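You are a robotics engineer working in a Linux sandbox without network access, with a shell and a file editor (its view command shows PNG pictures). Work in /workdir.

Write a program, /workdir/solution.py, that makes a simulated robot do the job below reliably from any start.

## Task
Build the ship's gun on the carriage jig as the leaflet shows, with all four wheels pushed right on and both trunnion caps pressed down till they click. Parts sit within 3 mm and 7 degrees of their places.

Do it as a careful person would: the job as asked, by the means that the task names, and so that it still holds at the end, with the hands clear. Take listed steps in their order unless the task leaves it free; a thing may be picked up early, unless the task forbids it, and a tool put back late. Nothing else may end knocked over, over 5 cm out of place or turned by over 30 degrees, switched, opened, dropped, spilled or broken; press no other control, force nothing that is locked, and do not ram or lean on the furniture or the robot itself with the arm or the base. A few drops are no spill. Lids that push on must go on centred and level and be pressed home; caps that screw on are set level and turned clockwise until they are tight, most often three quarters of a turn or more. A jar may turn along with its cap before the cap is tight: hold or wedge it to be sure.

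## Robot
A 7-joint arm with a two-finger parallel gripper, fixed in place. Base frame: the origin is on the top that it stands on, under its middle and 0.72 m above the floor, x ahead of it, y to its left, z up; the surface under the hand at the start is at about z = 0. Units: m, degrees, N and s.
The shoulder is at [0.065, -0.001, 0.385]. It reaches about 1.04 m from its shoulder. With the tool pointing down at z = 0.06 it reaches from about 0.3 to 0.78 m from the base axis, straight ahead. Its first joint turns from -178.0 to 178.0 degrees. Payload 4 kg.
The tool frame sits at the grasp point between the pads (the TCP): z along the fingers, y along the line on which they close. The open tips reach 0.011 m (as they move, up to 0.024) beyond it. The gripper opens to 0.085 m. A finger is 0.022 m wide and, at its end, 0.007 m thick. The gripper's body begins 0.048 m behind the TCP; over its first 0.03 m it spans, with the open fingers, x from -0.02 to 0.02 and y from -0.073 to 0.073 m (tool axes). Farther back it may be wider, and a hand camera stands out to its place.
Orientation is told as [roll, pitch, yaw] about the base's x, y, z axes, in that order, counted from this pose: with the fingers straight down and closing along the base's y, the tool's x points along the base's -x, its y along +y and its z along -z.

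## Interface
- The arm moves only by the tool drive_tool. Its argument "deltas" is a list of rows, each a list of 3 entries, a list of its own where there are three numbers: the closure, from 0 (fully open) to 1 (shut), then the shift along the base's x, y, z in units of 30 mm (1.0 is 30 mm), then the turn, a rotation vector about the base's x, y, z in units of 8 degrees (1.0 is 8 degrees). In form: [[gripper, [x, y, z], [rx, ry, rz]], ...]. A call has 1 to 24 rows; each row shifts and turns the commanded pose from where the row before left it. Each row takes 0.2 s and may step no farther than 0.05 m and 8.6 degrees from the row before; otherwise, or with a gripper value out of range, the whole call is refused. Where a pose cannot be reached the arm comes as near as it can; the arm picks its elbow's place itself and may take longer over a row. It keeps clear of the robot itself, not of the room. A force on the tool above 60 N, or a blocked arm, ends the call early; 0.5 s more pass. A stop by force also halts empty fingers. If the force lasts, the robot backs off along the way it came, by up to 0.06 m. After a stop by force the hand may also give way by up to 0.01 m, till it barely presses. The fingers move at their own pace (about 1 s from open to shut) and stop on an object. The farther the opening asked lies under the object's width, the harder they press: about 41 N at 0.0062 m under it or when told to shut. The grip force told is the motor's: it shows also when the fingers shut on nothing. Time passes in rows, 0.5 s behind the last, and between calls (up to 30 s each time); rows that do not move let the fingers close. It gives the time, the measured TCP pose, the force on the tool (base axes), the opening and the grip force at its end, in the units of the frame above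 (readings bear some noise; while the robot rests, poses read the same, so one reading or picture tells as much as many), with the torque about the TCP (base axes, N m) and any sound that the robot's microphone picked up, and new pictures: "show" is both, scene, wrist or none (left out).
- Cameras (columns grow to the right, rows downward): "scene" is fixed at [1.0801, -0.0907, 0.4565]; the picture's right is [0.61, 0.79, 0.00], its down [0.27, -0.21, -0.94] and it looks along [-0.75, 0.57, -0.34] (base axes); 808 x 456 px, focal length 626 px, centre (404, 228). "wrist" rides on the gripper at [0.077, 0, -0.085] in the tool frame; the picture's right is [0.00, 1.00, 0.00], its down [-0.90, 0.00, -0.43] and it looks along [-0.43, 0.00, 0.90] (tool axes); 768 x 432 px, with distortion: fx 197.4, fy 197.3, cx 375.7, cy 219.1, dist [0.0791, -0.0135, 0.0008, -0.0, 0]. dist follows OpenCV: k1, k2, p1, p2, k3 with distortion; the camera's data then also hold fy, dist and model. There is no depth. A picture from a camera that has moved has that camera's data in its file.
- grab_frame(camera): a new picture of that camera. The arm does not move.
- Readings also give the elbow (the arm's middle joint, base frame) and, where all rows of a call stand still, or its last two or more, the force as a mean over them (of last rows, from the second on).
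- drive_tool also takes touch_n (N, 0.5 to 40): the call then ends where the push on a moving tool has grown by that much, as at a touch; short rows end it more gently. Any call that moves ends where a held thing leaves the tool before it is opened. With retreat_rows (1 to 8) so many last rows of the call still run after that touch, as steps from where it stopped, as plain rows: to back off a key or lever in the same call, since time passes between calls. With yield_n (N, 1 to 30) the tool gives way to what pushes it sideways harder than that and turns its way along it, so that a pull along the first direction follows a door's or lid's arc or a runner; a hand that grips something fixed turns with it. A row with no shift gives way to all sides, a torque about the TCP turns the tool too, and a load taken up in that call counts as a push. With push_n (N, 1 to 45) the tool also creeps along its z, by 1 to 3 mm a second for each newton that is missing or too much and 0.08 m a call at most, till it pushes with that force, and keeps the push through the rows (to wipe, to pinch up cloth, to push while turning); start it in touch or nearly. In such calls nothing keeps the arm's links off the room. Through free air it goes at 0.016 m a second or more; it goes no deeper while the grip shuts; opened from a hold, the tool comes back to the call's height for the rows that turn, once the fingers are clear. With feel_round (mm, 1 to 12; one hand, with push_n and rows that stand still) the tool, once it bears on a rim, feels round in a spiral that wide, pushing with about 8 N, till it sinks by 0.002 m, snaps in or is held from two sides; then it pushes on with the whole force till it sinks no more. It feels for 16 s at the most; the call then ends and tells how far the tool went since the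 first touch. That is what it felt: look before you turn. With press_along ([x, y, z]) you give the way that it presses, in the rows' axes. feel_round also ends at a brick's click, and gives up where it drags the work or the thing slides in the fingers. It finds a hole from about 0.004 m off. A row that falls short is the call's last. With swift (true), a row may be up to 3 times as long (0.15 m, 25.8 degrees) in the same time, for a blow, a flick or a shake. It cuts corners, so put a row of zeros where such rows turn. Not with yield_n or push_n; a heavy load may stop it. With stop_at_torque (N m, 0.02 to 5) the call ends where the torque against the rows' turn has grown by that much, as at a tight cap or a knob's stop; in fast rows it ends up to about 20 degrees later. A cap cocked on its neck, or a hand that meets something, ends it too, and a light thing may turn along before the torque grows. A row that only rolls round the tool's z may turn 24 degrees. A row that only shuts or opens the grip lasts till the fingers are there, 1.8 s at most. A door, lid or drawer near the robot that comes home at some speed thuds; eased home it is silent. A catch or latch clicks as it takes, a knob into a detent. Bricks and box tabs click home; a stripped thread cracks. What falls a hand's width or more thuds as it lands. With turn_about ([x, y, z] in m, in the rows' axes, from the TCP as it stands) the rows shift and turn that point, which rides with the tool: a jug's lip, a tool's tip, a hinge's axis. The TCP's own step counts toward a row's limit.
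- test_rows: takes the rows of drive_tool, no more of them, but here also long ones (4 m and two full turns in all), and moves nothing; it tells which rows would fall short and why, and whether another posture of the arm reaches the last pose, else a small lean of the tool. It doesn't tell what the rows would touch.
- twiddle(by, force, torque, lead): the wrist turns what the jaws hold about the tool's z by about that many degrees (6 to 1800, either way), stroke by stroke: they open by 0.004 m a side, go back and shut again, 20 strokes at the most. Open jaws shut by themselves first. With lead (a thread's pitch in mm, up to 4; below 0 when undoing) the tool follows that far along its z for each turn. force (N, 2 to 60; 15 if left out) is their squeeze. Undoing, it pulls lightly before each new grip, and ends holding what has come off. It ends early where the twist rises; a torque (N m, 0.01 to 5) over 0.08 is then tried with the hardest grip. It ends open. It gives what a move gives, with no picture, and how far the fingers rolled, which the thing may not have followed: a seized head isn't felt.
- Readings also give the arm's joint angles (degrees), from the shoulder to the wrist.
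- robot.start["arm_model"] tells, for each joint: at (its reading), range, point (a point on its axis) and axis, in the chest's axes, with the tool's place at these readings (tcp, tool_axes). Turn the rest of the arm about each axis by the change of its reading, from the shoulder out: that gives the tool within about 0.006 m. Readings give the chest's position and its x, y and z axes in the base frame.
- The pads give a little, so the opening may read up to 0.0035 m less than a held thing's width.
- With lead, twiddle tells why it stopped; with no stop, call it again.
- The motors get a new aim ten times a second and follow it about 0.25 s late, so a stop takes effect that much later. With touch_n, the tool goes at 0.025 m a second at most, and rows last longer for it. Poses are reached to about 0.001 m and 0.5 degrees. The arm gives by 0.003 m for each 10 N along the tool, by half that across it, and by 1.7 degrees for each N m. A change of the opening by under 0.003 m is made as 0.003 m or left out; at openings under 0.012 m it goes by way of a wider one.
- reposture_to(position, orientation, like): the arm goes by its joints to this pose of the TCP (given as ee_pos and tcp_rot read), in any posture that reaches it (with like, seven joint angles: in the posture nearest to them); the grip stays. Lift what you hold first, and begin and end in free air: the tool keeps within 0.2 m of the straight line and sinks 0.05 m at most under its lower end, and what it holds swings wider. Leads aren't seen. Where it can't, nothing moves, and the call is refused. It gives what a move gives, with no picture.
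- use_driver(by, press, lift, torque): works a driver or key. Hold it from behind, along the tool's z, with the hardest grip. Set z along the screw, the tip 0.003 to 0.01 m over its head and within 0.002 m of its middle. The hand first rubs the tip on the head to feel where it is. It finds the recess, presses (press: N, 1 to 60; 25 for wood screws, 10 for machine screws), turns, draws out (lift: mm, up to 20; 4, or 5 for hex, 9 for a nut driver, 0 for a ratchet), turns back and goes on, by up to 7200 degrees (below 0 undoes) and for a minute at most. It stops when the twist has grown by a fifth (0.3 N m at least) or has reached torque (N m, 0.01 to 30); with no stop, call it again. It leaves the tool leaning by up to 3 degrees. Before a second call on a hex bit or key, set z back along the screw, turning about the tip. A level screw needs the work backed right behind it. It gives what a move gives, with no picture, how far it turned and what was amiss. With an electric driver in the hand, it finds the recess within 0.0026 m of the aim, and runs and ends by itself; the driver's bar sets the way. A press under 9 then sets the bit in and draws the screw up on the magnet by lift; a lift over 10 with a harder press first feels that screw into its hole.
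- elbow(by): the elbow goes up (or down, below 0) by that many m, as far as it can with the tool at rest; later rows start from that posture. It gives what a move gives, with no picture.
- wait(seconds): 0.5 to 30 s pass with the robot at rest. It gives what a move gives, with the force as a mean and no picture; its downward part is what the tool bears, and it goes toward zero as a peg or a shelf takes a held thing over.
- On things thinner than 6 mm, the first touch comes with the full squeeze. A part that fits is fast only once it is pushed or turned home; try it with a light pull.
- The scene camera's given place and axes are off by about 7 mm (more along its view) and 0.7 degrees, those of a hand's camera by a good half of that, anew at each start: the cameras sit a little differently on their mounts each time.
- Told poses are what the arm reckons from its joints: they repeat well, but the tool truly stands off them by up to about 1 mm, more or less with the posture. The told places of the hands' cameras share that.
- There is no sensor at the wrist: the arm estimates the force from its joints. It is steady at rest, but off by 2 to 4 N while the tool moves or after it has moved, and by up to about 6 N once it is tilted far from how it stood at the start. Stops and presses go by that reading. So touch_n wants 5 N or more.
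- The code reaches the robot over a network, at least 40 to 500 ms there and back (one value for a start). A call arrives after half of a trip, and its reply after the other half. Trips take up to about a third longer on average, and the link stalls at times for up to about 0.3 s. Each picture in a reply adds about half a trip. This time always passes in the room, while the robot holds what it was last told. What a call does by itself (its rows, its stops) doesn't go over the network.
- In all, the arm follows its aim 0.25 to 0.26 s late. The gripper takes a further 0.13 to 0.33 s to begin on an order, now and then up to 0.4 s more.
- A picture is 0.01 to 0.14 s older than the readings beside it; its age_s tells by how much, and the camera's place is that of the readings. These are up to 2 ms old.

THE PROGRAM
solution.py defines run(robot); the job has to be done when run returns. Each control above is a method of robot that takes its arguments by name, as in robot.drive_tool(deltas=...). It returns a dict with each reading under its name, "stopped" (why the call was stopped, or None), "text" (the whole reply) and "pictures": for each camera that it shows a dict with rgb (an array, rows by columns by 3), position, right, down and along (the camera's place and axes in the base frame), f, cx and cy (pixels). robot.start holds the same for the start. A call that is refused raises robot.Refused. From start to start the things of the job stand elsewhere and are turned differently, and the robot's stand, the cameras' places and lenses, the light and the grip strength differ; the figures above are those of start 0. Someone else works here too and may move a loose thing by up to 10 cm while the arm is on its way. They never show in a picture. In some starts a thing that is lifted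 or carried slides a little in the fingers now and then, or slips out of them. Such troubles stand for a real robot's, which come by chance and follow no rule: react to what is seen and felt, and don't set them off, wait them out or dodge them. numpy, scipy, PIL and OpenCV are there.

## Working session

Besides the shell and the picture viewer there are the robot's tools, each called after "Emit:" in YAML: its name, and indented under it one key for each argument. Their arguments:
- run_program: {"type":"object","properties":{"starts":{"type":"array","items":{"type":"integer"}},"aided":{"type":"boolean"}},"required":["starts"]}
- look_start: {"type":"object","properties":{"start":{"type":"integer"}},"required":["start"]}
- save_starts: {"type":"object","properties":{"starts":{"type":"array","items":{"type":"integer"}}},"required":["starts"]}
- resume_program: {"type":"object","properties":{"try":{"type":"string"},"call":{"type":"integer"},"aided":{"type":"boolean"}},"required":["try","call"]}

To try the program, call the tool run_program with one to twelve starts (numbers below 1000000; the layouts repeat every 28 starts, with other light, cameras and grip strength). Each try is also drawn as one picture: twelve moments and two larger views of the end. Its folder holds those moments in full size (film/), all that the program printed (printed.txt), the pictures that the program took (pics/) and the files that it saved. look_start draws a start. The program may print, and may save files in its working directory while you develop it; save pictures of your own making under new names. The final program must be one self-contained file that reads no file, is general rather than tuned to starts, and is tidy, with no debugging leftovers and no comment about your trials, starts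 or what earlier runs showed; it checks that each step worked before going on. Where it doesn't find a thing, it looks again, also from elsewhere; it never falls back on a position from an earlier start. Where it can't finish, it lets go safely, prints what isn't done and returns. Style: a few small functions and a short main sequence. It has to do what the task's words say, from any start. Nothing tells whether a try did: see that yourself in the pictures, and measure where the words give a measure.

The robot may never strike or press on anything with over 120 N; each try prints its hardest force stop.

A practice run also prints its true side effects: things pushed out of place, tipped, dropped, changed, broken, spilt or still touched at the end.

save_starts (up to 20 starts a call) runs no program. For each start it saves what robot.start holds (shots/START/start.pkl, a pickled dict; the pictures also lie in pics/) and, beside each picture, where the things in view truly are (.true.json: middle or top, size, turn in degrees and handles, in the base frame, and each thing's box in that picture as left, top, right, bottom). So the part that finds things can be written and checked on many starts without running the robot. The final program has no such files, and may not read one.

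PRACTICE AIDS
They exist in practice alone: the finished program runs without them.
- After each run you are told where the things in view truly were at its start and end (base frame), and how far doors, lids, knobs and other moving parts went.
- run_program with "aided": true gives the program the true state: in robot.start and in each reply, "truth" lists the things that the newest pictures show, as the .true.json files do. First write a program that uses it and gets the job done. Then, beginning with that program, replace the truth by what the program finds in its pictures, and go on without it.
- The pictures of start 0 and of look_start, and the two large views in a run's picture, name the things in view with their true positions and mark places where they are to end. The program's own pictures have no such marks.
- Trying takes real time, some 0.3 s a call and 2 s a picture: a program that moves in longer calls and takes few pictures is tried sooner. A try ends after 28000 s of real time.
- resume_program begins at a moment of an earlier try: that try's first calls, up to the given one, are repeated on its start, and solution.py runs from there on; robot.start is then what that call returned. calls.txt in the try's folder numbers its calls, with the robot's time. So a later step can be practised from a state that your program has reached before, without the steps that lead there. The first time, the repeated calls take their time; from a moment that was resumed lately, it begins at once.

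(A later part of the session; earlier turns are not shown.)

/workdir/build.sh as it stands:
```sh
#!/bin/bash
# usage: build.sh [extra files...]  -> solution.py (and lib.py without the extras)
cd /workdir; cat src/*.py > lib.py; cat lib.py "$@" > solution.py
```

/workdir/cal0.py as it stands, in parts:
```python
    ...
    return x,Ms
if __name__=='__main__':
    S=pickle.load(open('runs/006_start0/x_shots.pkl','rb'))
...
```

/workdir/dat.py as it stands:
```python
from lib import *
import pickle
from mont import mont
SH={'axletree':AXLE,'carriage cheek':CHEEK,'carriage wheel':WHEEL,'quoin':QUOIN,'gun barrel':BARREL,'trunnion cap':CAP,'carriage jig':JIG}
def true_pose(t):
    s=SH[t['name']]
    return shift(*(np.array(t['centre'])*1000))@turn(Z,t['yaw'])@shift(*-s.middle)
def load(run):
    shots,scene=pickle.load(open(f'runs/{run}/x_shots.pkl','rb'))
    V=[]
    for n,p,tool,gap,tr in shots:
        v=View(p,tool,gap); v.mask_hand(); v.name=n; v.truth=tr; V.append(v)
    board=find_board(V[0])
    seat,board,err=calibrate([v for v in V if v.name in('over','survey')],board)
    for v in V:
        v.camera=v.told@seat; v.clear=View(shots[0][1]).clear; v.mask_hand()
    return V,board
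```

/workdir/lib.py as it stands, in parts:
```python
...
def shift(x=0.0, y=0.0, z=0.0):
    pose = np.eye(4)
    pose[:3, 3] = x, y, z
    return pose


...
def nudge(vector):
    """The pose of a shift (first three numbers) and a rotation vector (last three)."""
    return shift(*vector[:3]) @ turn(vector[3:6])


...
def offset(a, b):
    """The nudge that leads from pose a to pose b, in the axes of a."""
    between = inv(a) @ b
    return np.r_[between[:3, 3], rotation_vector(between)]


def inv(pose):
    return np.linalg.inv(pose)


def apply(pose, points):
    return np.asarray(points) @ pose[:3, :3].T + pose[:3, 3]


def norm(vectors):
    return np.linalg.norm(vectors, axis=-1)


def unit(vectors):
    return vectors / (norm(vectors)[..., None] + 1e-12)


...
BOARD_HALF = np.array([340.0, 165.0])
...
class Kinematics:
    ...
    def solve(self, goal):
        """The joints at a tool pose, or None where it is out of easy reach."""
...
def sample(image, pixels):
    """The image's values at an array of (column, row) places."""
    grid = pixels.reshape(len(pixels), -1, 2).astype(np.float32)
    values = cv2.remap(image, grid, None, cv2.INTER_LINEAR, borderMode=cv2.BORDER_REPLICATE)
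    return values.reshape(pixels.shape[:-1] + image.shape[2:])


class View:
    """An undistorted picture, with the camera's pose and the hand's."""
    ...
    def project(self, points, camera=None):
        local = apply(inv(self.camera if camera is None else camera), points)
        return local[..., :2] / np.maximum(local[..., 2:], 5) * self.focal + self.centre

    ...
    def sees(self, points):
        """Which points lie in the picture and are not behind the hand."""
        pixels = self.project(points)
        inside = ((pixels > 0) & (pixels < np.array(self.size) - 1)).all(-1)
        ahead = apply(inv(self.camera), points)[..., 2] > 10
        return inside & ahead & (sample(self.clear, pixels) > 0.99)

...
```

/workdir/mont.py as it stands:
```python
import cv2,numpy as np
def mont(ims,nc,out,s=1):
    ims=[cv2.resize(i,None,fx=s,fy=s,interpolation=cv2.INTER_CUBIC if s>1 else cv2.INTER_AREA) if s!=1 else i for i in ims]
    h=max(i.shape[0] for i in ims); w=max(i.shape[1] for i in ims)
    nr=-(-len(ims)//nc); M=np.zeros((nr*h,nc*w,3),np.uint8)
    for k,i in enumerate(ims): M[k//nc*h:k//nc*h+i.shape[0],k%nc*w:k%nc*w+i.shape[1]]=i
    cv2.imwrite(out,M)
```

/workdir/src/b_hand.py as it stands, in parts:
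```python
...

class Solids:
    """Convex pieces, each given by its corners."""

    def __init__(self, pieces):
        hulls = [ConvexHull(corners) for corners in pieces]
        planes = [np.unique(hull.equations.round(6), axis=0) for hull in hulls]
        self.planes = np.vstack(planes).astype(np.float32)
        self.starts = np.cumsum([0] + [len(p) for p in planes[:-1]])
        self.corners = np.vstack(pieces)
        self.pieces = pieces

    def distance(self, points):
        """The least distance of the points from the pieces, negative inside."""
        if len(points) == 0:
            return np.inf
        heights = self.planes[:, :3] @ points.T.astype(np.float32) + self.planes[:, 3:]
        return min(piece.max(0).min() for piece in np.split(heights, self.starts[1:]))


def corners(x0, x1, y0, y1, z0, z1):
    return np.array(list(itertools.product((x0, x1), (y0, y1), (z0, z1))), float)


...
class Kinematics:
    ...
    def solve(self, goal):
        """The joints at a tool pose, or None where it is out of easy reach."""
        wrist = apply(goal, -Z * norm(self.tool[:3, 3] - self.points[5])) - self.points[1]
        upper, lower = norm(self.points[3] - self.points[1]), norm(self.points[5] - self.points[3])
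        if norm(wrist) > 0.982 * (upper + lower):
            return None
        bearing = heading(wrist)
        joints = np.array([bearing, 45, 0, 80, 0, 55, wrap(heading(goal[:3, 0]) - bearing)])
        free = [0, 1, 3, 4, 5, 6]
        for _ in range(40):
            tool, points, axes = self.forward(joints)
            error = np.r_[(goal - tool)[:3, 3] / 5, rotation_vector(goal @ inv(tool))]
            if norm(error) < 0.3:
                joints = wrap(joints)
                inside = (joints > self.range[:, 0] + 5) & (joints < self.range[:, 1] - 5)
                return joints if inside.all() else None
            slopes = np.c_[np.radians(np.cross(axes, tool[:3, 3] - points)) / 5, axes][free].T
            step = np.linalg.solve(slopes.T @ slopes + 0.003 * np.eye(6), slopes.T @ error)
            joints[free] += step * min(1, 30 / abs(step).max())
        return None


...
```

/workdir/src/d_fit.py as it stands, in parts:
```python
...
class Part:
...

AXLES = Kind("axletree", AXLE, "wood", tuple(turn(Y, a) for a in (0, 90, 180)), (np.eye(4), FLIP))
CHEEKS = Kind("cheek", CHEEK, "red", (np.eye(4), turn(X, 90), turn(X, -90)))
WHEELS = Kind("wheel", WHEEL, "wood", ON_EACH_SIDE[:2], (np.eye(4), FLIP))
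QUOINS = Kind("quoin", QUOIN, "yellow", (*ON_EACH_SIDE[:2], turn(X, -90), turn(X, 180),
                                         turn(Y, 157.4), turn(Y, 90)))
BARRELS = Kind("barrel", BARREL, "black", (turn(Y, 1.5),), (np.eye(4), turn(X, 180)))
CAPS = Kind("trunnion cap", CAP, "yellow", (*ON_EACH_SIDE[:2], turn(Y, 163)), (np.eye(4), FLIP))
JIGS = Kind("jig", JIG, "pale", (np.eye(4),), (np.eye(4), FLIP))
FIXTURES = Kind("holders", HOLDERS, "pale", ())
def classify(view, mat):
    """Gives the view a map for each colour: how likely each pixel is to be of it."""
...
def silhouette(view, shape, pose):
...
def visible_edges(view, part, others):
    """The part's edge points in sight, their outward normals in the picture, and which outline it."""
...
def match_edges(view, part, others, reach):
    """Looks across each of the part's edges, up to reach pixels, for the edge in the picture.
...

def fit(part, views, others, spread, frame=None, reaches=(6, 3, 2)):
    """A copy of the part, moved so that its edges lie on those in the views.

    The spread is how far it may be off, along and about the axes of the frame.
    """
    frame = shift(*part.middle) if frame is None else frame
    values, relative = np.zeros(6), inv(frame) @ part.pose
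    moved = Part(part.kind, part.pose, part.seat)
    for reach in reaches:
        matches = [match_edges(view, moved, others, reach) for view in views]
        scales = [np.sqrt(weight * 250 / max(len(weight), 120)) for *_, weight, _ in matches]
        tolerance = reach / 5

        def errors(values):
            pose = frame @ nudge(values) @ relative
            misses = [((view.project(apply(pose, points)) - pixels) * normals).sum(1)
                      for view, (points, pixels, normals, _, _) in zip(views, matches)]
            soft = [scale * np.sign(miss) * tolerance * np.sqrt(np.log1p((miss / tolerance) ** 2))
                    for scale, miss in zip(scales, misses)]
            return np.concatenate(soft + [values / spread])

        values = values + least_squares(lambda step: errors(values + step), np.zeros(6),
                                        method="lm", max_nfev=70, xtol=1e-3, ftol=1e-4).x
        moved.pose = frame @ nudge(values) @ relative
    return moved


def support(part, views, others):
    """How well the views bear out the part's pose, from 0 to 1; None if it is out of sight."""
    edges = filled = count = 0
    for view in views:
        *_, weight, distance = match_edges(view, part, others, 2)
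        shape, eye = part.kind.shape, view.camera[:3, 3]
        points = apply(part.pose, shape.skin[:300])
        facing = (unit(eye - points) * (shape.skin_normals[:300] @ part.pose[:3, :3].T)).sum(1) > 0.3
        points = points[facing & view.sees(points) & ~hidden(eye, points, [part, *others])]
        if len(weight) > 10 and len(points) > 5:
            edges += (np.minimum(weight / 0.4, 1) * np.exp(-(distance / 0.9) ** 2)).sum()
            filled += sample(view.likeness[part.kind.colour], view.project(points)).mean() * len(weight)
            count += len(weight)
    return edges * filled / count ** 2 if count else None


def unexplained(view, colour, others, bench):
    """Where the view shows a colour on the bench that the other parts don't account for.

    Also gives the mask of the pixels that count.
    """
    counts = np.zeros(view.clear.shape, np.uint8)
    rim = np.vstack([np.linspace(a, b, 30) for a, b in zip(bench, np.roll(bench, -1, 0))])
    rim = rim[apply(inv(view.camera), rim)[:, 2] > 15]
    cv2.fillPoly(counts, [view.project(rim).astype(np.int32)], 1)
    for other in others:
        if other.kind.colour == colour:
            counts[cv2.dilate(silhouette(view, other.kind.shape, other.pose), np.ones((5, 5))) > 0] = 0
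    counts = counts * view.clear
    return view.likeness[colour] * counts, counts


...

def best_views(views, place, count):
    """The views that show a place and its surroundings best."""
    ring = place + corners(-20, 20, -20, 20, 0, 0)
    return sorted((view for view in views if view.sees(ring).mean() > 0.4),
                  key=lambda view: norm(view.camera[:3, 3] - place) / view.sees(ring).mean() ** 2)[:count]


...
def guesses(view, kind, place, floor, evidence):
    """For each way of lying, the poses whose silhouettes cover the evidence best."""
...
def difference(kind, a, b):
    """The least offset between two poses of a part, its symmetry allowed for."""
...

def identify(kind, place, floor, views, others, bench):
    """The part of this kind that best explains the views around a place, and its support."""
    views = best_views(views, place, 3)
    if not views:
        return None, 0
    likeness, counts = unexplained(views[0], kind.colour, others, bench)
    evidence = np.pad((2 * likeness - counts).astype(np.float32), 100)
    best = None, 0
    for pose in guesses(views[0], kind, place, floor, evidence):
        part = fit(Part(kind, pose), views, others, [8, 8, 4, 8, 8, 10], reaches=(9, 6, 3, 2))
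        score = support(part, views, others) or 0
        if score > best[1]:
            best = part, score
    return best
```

```bash
cd /workdir && head -22 runs/010_start8/printed.txt | cut -c1-230; echo; head -6 runs/010_start4/printed.txt | cut -c1-200; head -14 runs/010_start4/calls.txt | cut -c1-260; ls runs/010_start4 runs/010_start4/pics; python3 -c "
from mont import *
import glob
mont([cv2.imread(f) for r in ('8','4') for f in sorted(glob.glob(f'runs/010_start{r}/pics/*wrist.png'))[-4:-1]],2,'v/a.png')"
```

```text
True [86.7, 22.6, -5.5, 86.9, 2.2, 70.6, 87.4]
True [57.5, 11.1, 18.3, 103.4, -4.0, 66.2, 52.1]
True [66.8, 10.4, 24.5, 110.9, -4.8, 59.7, 4.9]
True [48.5, -0.1, 38.9, 122.0, 0.0, 58.0, -9.6]
True [18.8, 9.8, 68.4, 116.9, -10.7, 59.9, 34.7]
True [64.7, 11.3, 26.6, 104.0, -5.6, 66.0, 53.8]
130 247 60 -90 3 None every row is in reach
130 247 60 -180 6 None would fall short: row 6 (row 6: the arm would meet the robot's body; short by 0.057 m and 0.0 degrees; no clear posture reaches the last pose from here; it does with the tool turned by [0.0, 30.0, 0.0] degre
130 247 60 -270 10 None every row is in reach
130 247 60 0 6 None would fall short: row 6 (row 6: the arm would meet the robot's body; short by 0.055 m and 0.0 degrees; no clear posture reaches the last pose from here; it does with the tool turned by [0.0, 30.0, 0.0] degrees 
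185 247 60 -90 3 [ 63.  45.   0. 139.   0.  -4.  27.] every row is in reach
185 247 60 -180 6 [ 63.  45.   0. 139.   0.  -4. -63.] every row is in reach
185 247 60 -270 10 [  63.   45.    0.  139.    0.   -4. -153.] every row is in reach
185 247 60 0 6 [ 63.  45.   0. 139.   0.  -4. 117.] every row is in reach
202 111 30 -90 3 None would fall short: row 1, 2, 3 (row 1: joint 4 at its end (1 is at the shoulder); short by 0.023 m and 0.0 degrees; no clear posture reaches the last pose from here; it does with the tool turned by [0.0, 15.0,
202 111 30 -180 6 None would fall short: row 5, 6 (row 5: joint 4 at its end (1 is at the shoulder); short by 0.029 m and 11.0 degrees; no clear posture reaches the last pose from here; it does with the tool turned by [-15.0, 0.0,
202 111 30 -270 10 None would fall short: row 8, 9, 10 (row 8: joint 4 at its end (1 is at the shoulder); short by 0.01 m and 7.0 degrees; no clear posture reaches the last pose from here; it does with the tool turned by [-15.0, 0
202 111 30 0 6 None would fall short: row 5, 6 (row 5: joint 4 at its end (1 is at the shoulder); short by 0.026 m and 10.0 degrees; no clear posture reaches the last pose from here; it does with the tool turned by [-15.0, 0.0, 0.
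250 111 30 -90 3 None would fall short: row 3 (row 3: joint 4 at its end (1 is at the shoulder); short by 0.118 m and 0.0 degrees; no clear posture reaches the last pose from here; it does with the tool turned by [0.0, 15.0, 0.0] 
250 111 30 -180 6 None would fall short: row 6 (row 6: joint 4 at its end (1 is at the shoulder); short by 0.118 m and 0.0 degrees; no clear posture reaches the last pose from here; it does with the tool turned by [-15.0, 0.0, 0.0
250 111 30 -270 10 None would fall short: row 10 (row 10: joint 4, 7 at its end (1 is at the shoulder); short by 0.128 m and 0.0 degrees; no clear posture reaches the last pose from here; it does with the tool turned by [-15.0, 0.
250 111 30 0 6 None would fall short: row 6 (row 6: joint 4 at its end (1 is at the shoulder); short by 0.118 m and 0.0 degrees; no clear posture reaches the last pose from here; it does with the tool turned by [-15.0, 0.0, 0.0] d

True [33.1, 31.7, 52.0, 82.9, -25.1, 77.5, -159.8]
True [35.5, 11.3, -8.8, 103.0, 1.7, 65.7, 45.3]
True [45.3, 10.4, -1.0, 110.0, 0.0, 59.7, -1.3]
True [25.6, 0.6, 15.5, 121.2, -0.3, 58.5, -10.2]
False [9.6, -1.7, 29.5, 122.0, -3.6, 58.8, 5.8]
True [39.0, 11.9, -4.2, 102.0, 0.7, 66.9, 46.7]
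1 1.4 s drive_tool
2 6.8 s drive_tool
3 9.5 s drive_tool
4 9.6 s grab_frame
5 11.6 s drive_tool
6 11.6 s grab_frame
7 13.6 s drive_tool
8 13.7 s grab_frame
9 16.0 s drive_tool
10 16.1 s grab_frame
11 19.7 s drive_tool
12 19.7 s test_rows
13 19.8 s test_rows
14 19.9 s test_rows
runs/010_start4:
calls.txt
film
film.png
pics
printed.txt
solution.py
x_shots.pkl

runs/010_start4/pics:
000_scene.json
000_scene.png
000_wrist.json
000_wrist.png
005_wrist.json
005_wrist.png
007_wrist.json
007_wrist.png
010_wrist.json
010_wrist.png
012_wrist.json
012_wrist.png
```

View /workdir/v/a.png

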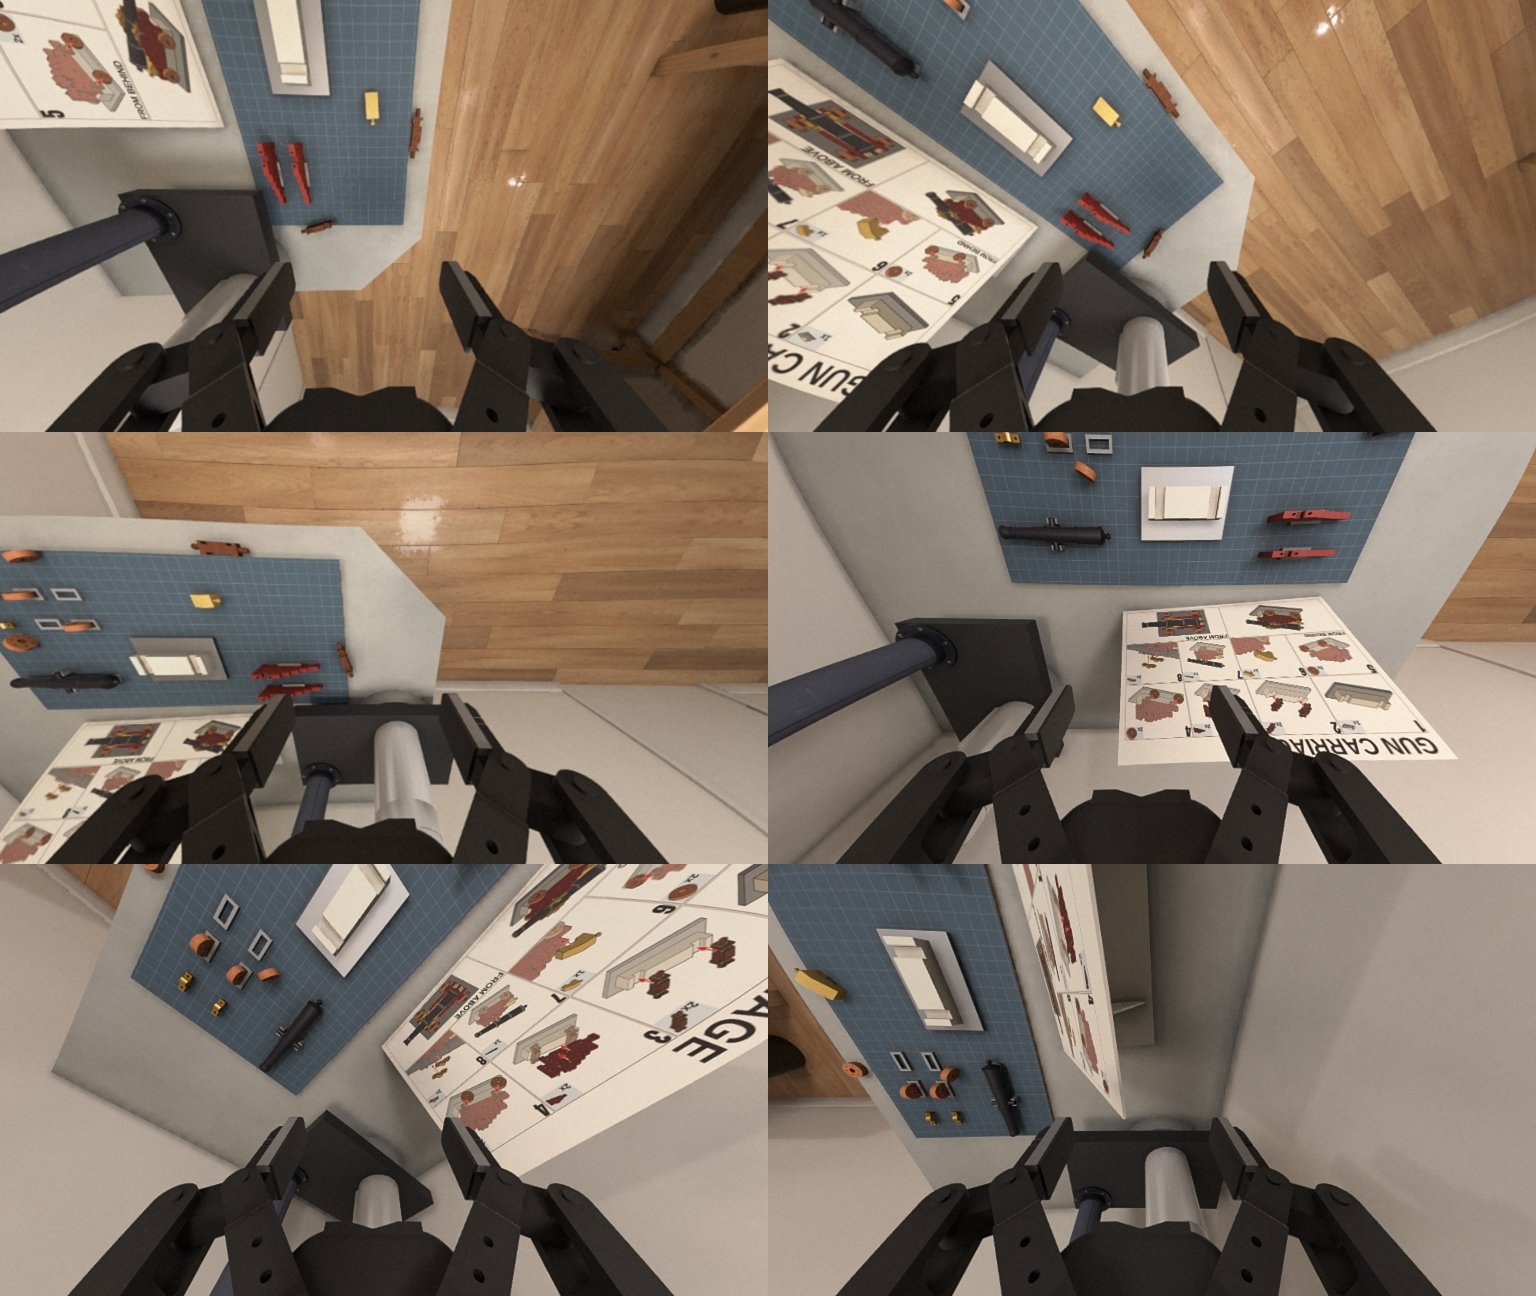

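View /workdir/runs/010_start4/film.png

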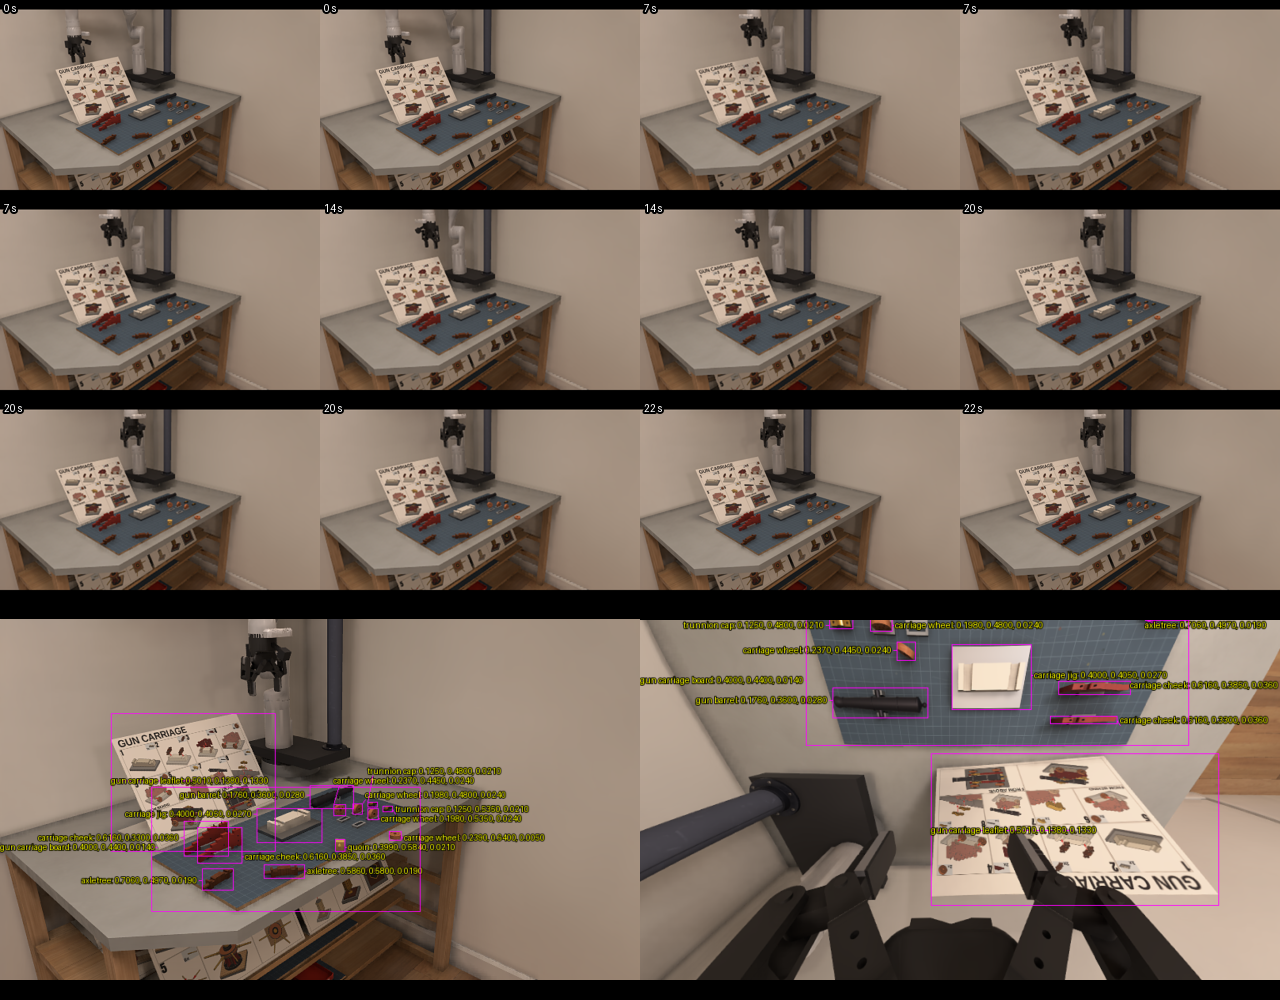

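```bash
cd /workdir && cat > t_room.py <<'E'
from lib import *
import pickle
S={r:pickle.load(open(f'runs/010_start{r}/x_shots.pkl','rb'))[0] for r in (8,4)}
def ray(r,k,px):
    p=S[r][k][1]; v=View(p)
    u=cv2.undistortPoints(np.array([[px]],float),np.array([[p['f'],0,p['cx']],[0,p['fy'],p['cy']],[0,0,1]]),np.array(p['dist']))[0,0]
    return v.camera[:3,3],unit(np.r_[u,1]@v.camera[:3,:3].T)
def tri(obs):
    A=np.zeros((3,3));b=np.zeros(3);R=[]
    for o in obs:
        c,d=ray(*o); P=np.eye(3)-np.outer(d,d); A+=P;b+=P@c;R.append((P,c))
    p=np.linalg.solve(A,b); return p.round(),[round(norm(P@(p-c))) for P,c in R]
def lvl(r,k,px,z):
    c,d=ray(r,k,px); return (c+d*(z-c[2])/d[2]).round()
print(tri([(8,0,(265,192)),(8,1,(321,251)),(4,0,(267,188)),(4,1,(326,246))]))
for z in(90,100):
  print(lvl(8,0,(265,192),z),lvl(8,1,(321,251),z),lvl(4,0,(267,188),z),lvl(4,1,(326,246),z),'|',lvl(8,0,(118,193),z),lvl(4,0,(127,189),z),lvl(8,1,(431,335),z),lvl(4,1,(433,339),z),lvl(8,0,(155,217),z),lvl(4,0,(165,211),z))
print('table',lvl(8,0,(421,238),0),lvl(8,0,(361,289),0),lvl(4,1,(53,207),0),lvl(4,2,(456,250),0),lvl(4,2,(508,10),0))
E
python3 t_room.py
```

```text
(array([156., 232., 134.]), [6, 3, 3, 7])
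[127. 212.  90.] [121. 221.  90.] [132. 222.  90.] [134. 223.  90.] | [-118.  207.   90.] [-99. 217.  90.] [ 122. -121.   90.] [ 112. -134.   90.] [-80. 161.  90.] [-57. 176.  90.]
[132. 215. 100.] [128. 223. 100.] [138. 225. 100.] [141. 226. 100.] | [-106.  210.  100.] [-87. 220. 100.] [ 129. -108.  100.] [ 119. -121.  100.] [-69. 166. 100.] [-46. 181. 100.]
table [447.  60.   0.] [ 286. -115.    0.] [-235.  655.    0.] [ 120. -148.    0.] [ 546. -145.    0.]
```

```bash
cd /workdir
python3 - <<'E'
import re
p='/workdir/src/b_hand.py'; s=open(p).read()
old=s[s.index('class Solids:'):s.index('def corners(')]
new='''class Solids:
    """Convex pieces, each given by its corners."""

    def __init__(self, pieces):
        planes = [np.unique(ConvexHull(piece).equations.round(6), axis=0) for piece in pieces]
        self.planes = np.vstack(planes).astype(np.float32)
        self.starts = np.cumsum([len(p) for p in planes[:-1]], dtype=int)
        self.pieces = pieces
        spokes = [np.linspace(a, b, 5) for piece in pieces for a, b in itertools.combinations(piece, 2)]
        self.points = np.unique(np.vstack(spokes).round(2), axis=0)

    def distance(self, points):
        """The least distance of the points from the pieces, negative inside."""
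        if len(points) == 0:
            return np.inf
        heights = self.planes[:, :3] @ points.T.astype(np.float32) + self.planes[:, 3:]
        return min(piece.max(0).min() for piece in np.split(heights, self.starts))


'''
s=s.replace(old,new)
s=s.replace("inside = (joints > self.range[:, 0] + 5) & (joints < self.range[:, 1] - 5)","inside = (joints > self.range[:, 0] + 8) & (joints < self.range[:, 1] - [8, 8, 8, 1.5, 8, 8, 8])")
open(p,'w').write(s)

p='/workdir/src/d_fit.py'; s=open(p).read()
old=s[s.index('def fit(part'):s.index('def support(')]
new='''def fit(parts, views, others, spread, frame=None, reaches=(6, 3, 2)):
    """The motion that lays the edges of the parts, moved as one, on those in the views.

    The spread is how far they may be off, along and about the axes of the frame.
    """
    frame = shift(*parts[0].middle) if frame is None else frame
    values, back = np.zeros(6), inv(frame)
    for reach in reaches:
        moved = [Part(part.kind, frame @ nudge(values) @ back @ part.pose) for part in parts]
        matches, tolerance = [], reach / 5
        for view, (part, copy) in itertools.product(views, zip(parts, moved)):
            rest = [other for other in moved if other is not copy] + others
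            points, pixels, normals, weight, _ = match_edges(view, copy, rest, reach)
            matches.append((view, apply(back @ part.pose, points), pixels, normals,
                            np.sqrt(weight * 250 / max(len(weight), 120))))

        def errors(step):
            pose, rows = frame @ nudge(values + step), [(values + step) / spread]
            for view, points, pixels, normals, scale in matches:
                miss = ((view.project(apply(pose, points)) - pixels) * normals).sum(1) / tolerance
                rows.append(scale * np.sign(miss) * tolerance * np.sqrt(np.log1p(miss ** 2)))
            return np.concatenate(rows)

        values = values + least_squares(errors, np.zeros(6), method="lm", max_nfev=70,
                                        xtol=1e-3, ftol=1e-4).x
    return frame @ nudge(values) @ back


def refit(part, views, others, spread=(8, 8, 4, 8, 8, 10), frame=None, reaches=(6, 3, 2)):
    """A copy of the part, fitted to the views, and its support."""
    moved = Part(part.kind, fit([part], views, others, spread, frame, reaches) @ part.pose)
    return moved, support(moved, views, others) or 0


'''
s=s.replace(old,new)
old=s[s.index('def unexplained('):s.index('def best_views(')]
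new='''def unexplained(view, colour, others, area):
    """Where the view shows a colour, within an area, that the other parts don't account for.

    Also gives the mask of the pixels that count.
    """
    counts = np.zeros(view.clear.shape, np.uint8)
    rim = np.vstack([np.linspace(a, b, 30) for a, b in zip(area, np.roll(area, -1, 0))])
    rim = rim[apply(inv(view.camera), rim)[:, 2] > 15]
    if len(rim):
        cv2.fillPoly(counts, [view.project(rim).astype(np.int32)], 1)
    for other in others:
        mask = silhouette(view, other.kind.shape, other.pose)
        if other.kind.colour == colour:
            counts[cv2.dilate(mask, np.ones((5, 5))) > 0] = 0
        else:
            counts[(mask > 0) & (view.likeness[colour] < 0.5)] = 0
    counts = counts * view.clear
    return view.likeness[colour] * counts, counts


def patches(views, kind, others, area):
    """The places where the views agree on a patch of the kind's colour, the largest first."""
    cell, low, high = 2.0, area.min(0) - 20, area.max(0) + 20
    ground = np.dstack(np.meshgrid(np.arange(low[0], high[0], cell), np.arange(low[1], high[1], cell)))
    levels = np.concatenate([np.insert(ground, 2, low[2] + 20 + z, axis=2) for z in (5, 13, 20)])
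    votes, voters = 0, 1e-12
    for view in views:
        likeness, counts = unexplained(view, kind.colour, others, area)
        pixels = view.project(levels)
        weight = view.sees(levels) / norm(levels - view.camera[:3, 3]) ** 3
        votes, voters = votes + weight * sample(likeness, pixels), voters + weight * sample(counts, pixels)
    share = (votes / (voters + 500.0 ** -3)).reshape(3, *ground.shape[:2]).max(0)
    mask = cv2.morphologyEx((share > 0.6).astype(np.uint8), cv2.MORPH_OPEN, np.ones((3, 3)))
    _, _, stats, middles = cv2.connectedComponentsWithStats(mask)
    sides = np.sort(kind.shape.high - kind.shape.low)
    return [np.r_[low[:2] + cell * middles[k], low[2] + 35] for k in np.argsort(-stats[:, 4])
            if k and 0.2 * sides[0] * sides[2] < stats[k, 4] * cell ** 2 < 5 * sides[1] * sides[2]]


'''
s=s.replace(old,new)
old=s[s.index('def identify('):]
new='''def identify(kind, place, floor, views, others, area):
    """The part of this kind that best explains the views around a place, and its support."""
    views = best_views(views, place, 3)
    if not views:
        return None, 0
    likeness, counts = unexplained(views[0], kind.colour, others, area)
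    evidence = np.pad((2 * likeness - counts).astype(np.float32), 100)
    fits = [refit(Part(kind, pose), views, others, reaches=(9, 6, 3, 2))
            for pose in guesses(views[0], kind, place, floor, evidence)]
    return max(fits, key=lambda found: found[1], default=(None, 0))
'''
s=s.replace(old,new)
open(p,'w').write(s)
E
cat > t_id.py <<'E'
import sys,time
from dat import *
KD={'axletree':AXLES,'carriage cheek':CHEEKS,'carriage wheel':WHEELS,'quoin':QUOINS,'gun barrel':BARRELS,'trunnion cap':CAPS,'carriage jig':JIGS}
def draw(v,parts,c,half=55,s=3):
    u=v.project(c).round().astype(int); im=np.pad(v.rgb.clip(0,255).astype(np.uint8)[...,::-1],((200,200),(200,200),(0,0)))
    u=u.clip(0,[767,431])
    im=cv2.resize(im[u[1]+200-half:u[1]+200+half,u[0]+200-half:u[0]+200+half],None,fx=s,fy=s,interpolation=cv2.INTER_CUBIC)
    im=(255*(im/255.)**0.7).astype(np.uint8)
    for p in parts:
        _,px,n,o=visible_edges(v,p,[q for q in parts if q is not p])
        for q,oo in zip(((px-u+half+0.5)*s-0.5).round().astype(int),o):
            if 0<=q[0]<im.shape[1] and 0<=q[1]<im.shape[0]: im[q[1],q[0]]=(0,255,0) if oo else (255,255,0)
    return im
def prep(run):
    V,board=load(run)
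    g=apply(board,np.array([(x,y,0) for x in range(-330,330,7) for y in range(-160,160,7)],float))
    mat=np.median([np.median(sample(v.tint,v.project(g))[v.sees(g)],0) for v in V[:11]],0)
    for v in V: classify(v,mat)
    return V,board
if __name__=='__main__':
  ims=[]
  for run in sys.argv[1:]:
    V,board=prep(run); print(run,offset(np.eye(4),board).round(2))
    bench=apply(board,[(-470,-205,-9),(470,-205,-9),(470,200,-9),(-470,200,-9)])
    mat=apply(board,[(-335,-160,0),(335,-160,0),(335,160,0),(-335,160,0)])
    S=[v for v in V if v.name in('over','survey')]
    fx=[Part(FIXTURES,board)]
    truth={(t['name'],tuple(t['centre'][:2])):t for v in S for t in v.truth if t['name'] in KD}.values()
    for kind in (JIGS,CHEEKS,BARRELS,AXLES,WHEELS,QUOINS,CAPS):
        area=mat if kind is JIGS else bench
        t0=time.time(); B=patches(S,kind,fx,area); t1=time.time()
        for pl in B:
            l=apply(inv(board),pl); fl=board[2,3]-(0 if (abs(l[:2])<BOARD_HALF+3).all() else 9)
            p,sc=identify(kind,pl,fl,S,fx,area)
            if p is None: print(kind.name,pl.round(),'none'); continue
            t=min(truth,key=lambda t:norm(np.array(t['centre'])*1000-p.middle))
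            close=best_views(V[11:],p.middle,2)
            q,s2=refit(p,close,fx)
            print(f"{kind.name:13}{t['name']:15}t{t['tilt']:<3}",(pl-p.middle)[:2].round(),round(sc,2),round(s2,2),difference(kind,true_pose(t),p.pose).round(1) if KD[t['name']] is kind else '',difference(kind,true_pose(t),q.pose).round(1) if KD[t['name']] is kind else '')
            if sc>0.38: fx.append(p)
        print('  time',round(t1-t0,1),round(time.time()-t1,1))
E
./build.sh; python3 t_id.py 009_start5 009_start4 009_start2
```

```text
009_start5 [ 3.4062e+02  4.0028e+02  9.8500e+00 -1.1000e-01 -2.0000e-02  8.9990e+01]
jig          carriage jig   t0   [-0. -0.] 0.58 0.66 [ 0.4 -0.1 -0.9 -0.5  0.  -0. ] [ 0.4 -0.9 -0.6  0.4  0.   0. ]
  time 0.3 0.3
cheek        carriage cheek t0   [-12.  -8.] 0.71 0.67 [ 0.3 -1.   0.6 -0.2  0.2  0.1] [ 0.3 -0.9  0.7 -1.3  0.3 -0.3]
cheek        carriage cheek t0   [-5. -0.] 0.63 0.64 [ 0.4 -1.   0.7 -1.5  0.1 -0.2] [ 0.2 -0.2  0.8  0.9  0.4  0.2]
  time 0.5 1.2
barrel       gun barrel     t24  [-5.  5.] 0.44 0.53 [ -0.3  -0.2  -0.2 -23.4   3.4   1.1] [ -1.   -0.3   0.7 -27.6   2.7   1.1]
  time 0.5 0.4
axletree     axletree       t0   [1. 0.] 0.65 0.64 [-0.9  0.4  0.7  0.   0.4  0.4] [-0.6  0.2  1.4  0.1 -0.1  0.2]
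axletree     axletree       t0   [-4.  6.] 0.48 0.64 [ 0.6 -0.1  1.2  0.2 -0.7 -0.3] [ 0.6  0.1  1.5  0.1 -0.8 -0.1]
axletree     carriage wheel t0   [  0. -15.] 0.08 0.07  
axletree     carriage wheel t0   [  2. -14.] 0.07 0.05  
axletree     carriage wheel t0   [-14.  25.] 0.08 0.07  
axletree     carriage wheel t0   [-22. -10.] 0.06 0.07  
  time 0.5 3.6
wheel        carriage wheel t0   [0. 1.] 0.59 0.56 [ 0.1 -0.5  1.8 -0.9  0.  -0.5] [ 0.5 -0.6  2.6 -0.7  0.   0. ]
wheel        carriage wheel t0   [3. 2.] 0.53 0.6 [ 0.2 -0.7  1.6  0.4 -0.   0.8] [ 0.5 -0.   2.7  0.2 -0.   0.1]
wheel        carriage wheel t0   [0. 4.] 0.54 0.59 [-0.7 -0.4  2.1  0.3 -0.   0. ] [ 0.5 -0.9  0.6  0.8 -0.   0. ]
wheel        carriage wheel t0   [3. 3.] 0.62 0.75 [-0.4 -0.3  2.3 -0.7  0.  -0.9] [ 0.4  0.2  2.5  0.7  0.  -0.3]
  time 0.5 1.3
quoin        quoin          t18  [ 4. -3.] 0.75 0.73 [  4.3   0.1   3.5  -0.4 -18.2   0.3] [  4.2  -0.1   3.2  -0.4 -18.1   0.5]
quoin        trunnion cap   t0   [4. 9.] 0.05 0.07  
quoin        trunnion cap   t0   [-7.  7.] 0.09 0.04  
  time 0.5 3.4
trunnion cap trunnion cap   t0   [1. 3.] 0.57 0.71 [ 0.6 -1.1  1.4 -4.8  5.7 -0.7] [ 0.  -0.6  1.6 -1.1  0.3  0.1]
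trunnion cap trunnion cap   t0   [-0.  3.] 0.6 0.67 [ 0.5 -0.6  1.8  0.5  5.8 -0.1] [ 0.2 -0.6  1.7 -0.9 -0.   0.1]
  time 0.5 0.9
009_start4 [ 4.0025e+02  4.3944e+02  1.0030e+01 -1.0000e-02  4.0000e-02  1.7997e+02]
jig          carriage jig   t0   [ 1. -1.] 0.6 0.64 [-0.2  1.  -0.9 -0.5 -0.1 -0.1] [-0.1 -0.1 -0.7  0.8  0.   0. ]
  time 0.3 0.3
cheek        carriage cheek t0   [  7. -12.] 0.7 0.65 [-0.1  0.3  0.5 -0.5  0.1  0. ] [ 0.8  0.2  3.4 -0.7 -1.1 -0.2]
cheek        carriage cheek t0   [-0. -4.] 0.67 0.48 [-0.1  0.2  0.7 -1.3  0.1 -0.3] [-0.1 -0.4  2.3 -0.8 -0.6 -0.3]
  time 0.5 1.4
barrel       gun barrel     t0   [-9. -5.] 0.56 0.54 [-1.   0.4  0.8 -2.6 -0.5 -0.2] [-0.8  0.5  0.8 -0.3 -0.2 -0.1]
  time 0.5 0.5
axletree     axletree       t0   [0. 5.] 0.6 0.71 [ 0.1  0.9  0.8  0.   1.  -0.2] [ 0.3  0.6  0.9 -0.1  0.5 -0.2]
axletree     axletree       t0   [3. 0.] 0.62 0.71 [ 0.7  0.6  0.8  0.5 -0.2 -0. ] [0.7 0.2 1.2 0.  0.  0.1]
axletree     carriage wheel t0   [-20.  18.] 0.12 0.08  
axletree     carriage wheel t90  [ 20. -16.] 0.13 0.06  
axletree     carriage wheel t0   [-19.   4.] 0.08 0.08  
axletree     carriage wheel t0   [ 21. -18.] 0.12 0.08  
  time 0.5 4.0
wheel        carriage wheel t0   [-4.  0.] 0.6 0.68 [-0.5  0.4  2.2 -0.4  0.  -0.5] [ 0.   0.2  2.5 -1.   0.   0. ]
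wheel        carriage wheel t90  [  3. -10.] 0.66 0.65 [-0.4  0.4  1.  88.7 -0.   1.6] [ -0.3   0.8   1.9 -89.9   0.   -0.3]
wheel        carriage wheel t0   [-3.  3.] 0.57 0.72 [-0.4  0.6  1.7  1.5 -0.   0.1] [-0.2  0.4  2.4 -0.4  0.  -0.1]
wheel        carriage wheel t0   [-2. -2.] 0.65 0.74 [ 0.4 -0.1  2.1  0.6  0.  -0.5] [ 0.  -0.4  2.3 -0.1  0.  -0.3]
  time 0.5 1.3
quoin        quoin          t0   [-2.  4.] 0.81 0.8 [-0.2  0.4  0.5 -0.6  0.8  0.2] [ 0.1  0.5  0.9 -0.1 -0.   0.4]
quoin        trunnion cap   t0   [ 0. -5.] 0.05 0.03  
quoin        trunnion cap   t0   [1. 3.] 0.08 0.05  
  time 0.5 3.1
trunnion cap trunnion cap   t0   [-2.  1.] 0.57 0.73 [-0.2 -0.1  0.8 -3.4  0.5 -0.5] [ 0.1  0.2  1.  -3.2  0.4 -0. ]
trunnion cap trunnion cap   t0   [-4. -0.] 0.6 0.5 [  -0.5    0.5    9.2   -1.  -170.9    0.7] [   0.4    0.9    9.1   -0.5 -170.6   12.7]
  time 0.5 1.0
009_start2 [2.8970e+02 4.5002e+02 9.7300e+00 1.0000e-02 0.0000e+00 8.9930e+01]
jig          carriage jig   t0   [-1. -0.] 0.63 0.65 [ 0.1  0.8 -1.  -0.5 -0.  -0.1] [ 0.4 -0.2 -0.7  0.5 -0.1  0. ]
  time 0.3 0.4
cheek        carriage cheek t0   [-12.  -7.] 0.69 0.68 [-0.1  0.4 -0.  -0.1  0.1  0.1] [ 0.3  0.1  1.  -1.4  0.2 -0.4]
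cheek        carriage cheek t0   [-4.  1.] 0.63 0.59 [ 0.1  0.1  0.3 -1.3  0.1 -0.2] [-0.2  1.   0.6  1.3  0.7  0.2]
  time 0.5 1.3
barrel       gun barrel     t0   [-5.  9.] 0.55 0.53 [ 0.4 -0.   0.2 -2.6 -0.3 -0.2] [-0.2  0.3  0.  -1.4 -1.2  0.1]
  time 0.5 0.5
axletree     axletree       t90  [-3. -1.] 0.64 0.72 [-10.1   1.   10.1   1.8  89.2  -1.6] [-10.5   1.   10.7   1.9  89.2  -1.7]
axletree     axletree       t0   [5. 0.] 0.67 0.0 [-0.  -0.3  0.6  0.1 -0.7  0.1] [ 0.2 -1.5  0.1  0.8 -0.7 -1.3]
axletree     carriage wheel t0   [ -2. -19.] 0.16 0.04  
axletree     carriage wheel t0   [ -1. -14.] 0.07 0.06  
axletree     carriage wheel t0   [  3. -15.] 0.07 0.06  
axletree     carriage wheel t0   [  0. -15.] 0.07 0.05  
  time 0.5 4.1
wheel        carriage wheel t0   [6. 8.] 0.62 0.6 [ 0.1 -0.7  1.6  0.5 -0.   2.1] [ 0.9 -1.2  2.9 -0.1  0.  -0.5]
wheel        carriage wheel t0   [0. 2.] 0.53 0.72 [-0.2  0.1  1.9 -0.4  0.  -0.6] [ 0.   0.4  3.2  0.7  0.  -0.1]
wheel        carriage wheel t0   [3. 1.] 0.48 0.53 [-0.1  0.5  2.2  1.2 -0.   0.1] [-0.2  0.1  2.9 -0.3  0.  -0.3]
wheel        carriage wheel t0   [-0.  3.] 0.58 0.69 [-0.5 -0.3  2.  -0.1  0.  -0.1] [ 0.  -0.1  1.6 -0.5  0.  -0.1]
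  time 0.5 1.4
quoin        quoin          t0   [ 4. -0.] 0.71 0.82 [-0.4  0.2  0.  -0.8  0.9 -0.6] [ 0.6  0.2  0.5 -0.6 -0.6 -0.2]
quoin        trunnion cap   t0   [5. 8.] 0.05 0.06  
quoin        trunnion cap   t0   [ 4. -1.] 0.08 0.04  
  time 0.5 2.9
trunnion cap trunnion cap   t0   [2. 4.] 0.54 0.52 [-0.3 -0.3  1.1 -4.2  0.1 -0.3] [-0.4 -0.3  2.2 -3.6  7.4 -0.6]
trunnion cap trunnion cap   t0   [-1.  2.] 0.59 0.3 [-0.3 -0.1  3.1 -1.3  8.3 -0.2] [-0.1  0.5  1.5  6.2  6.6  0.9]
  time 0.5 1.0
```

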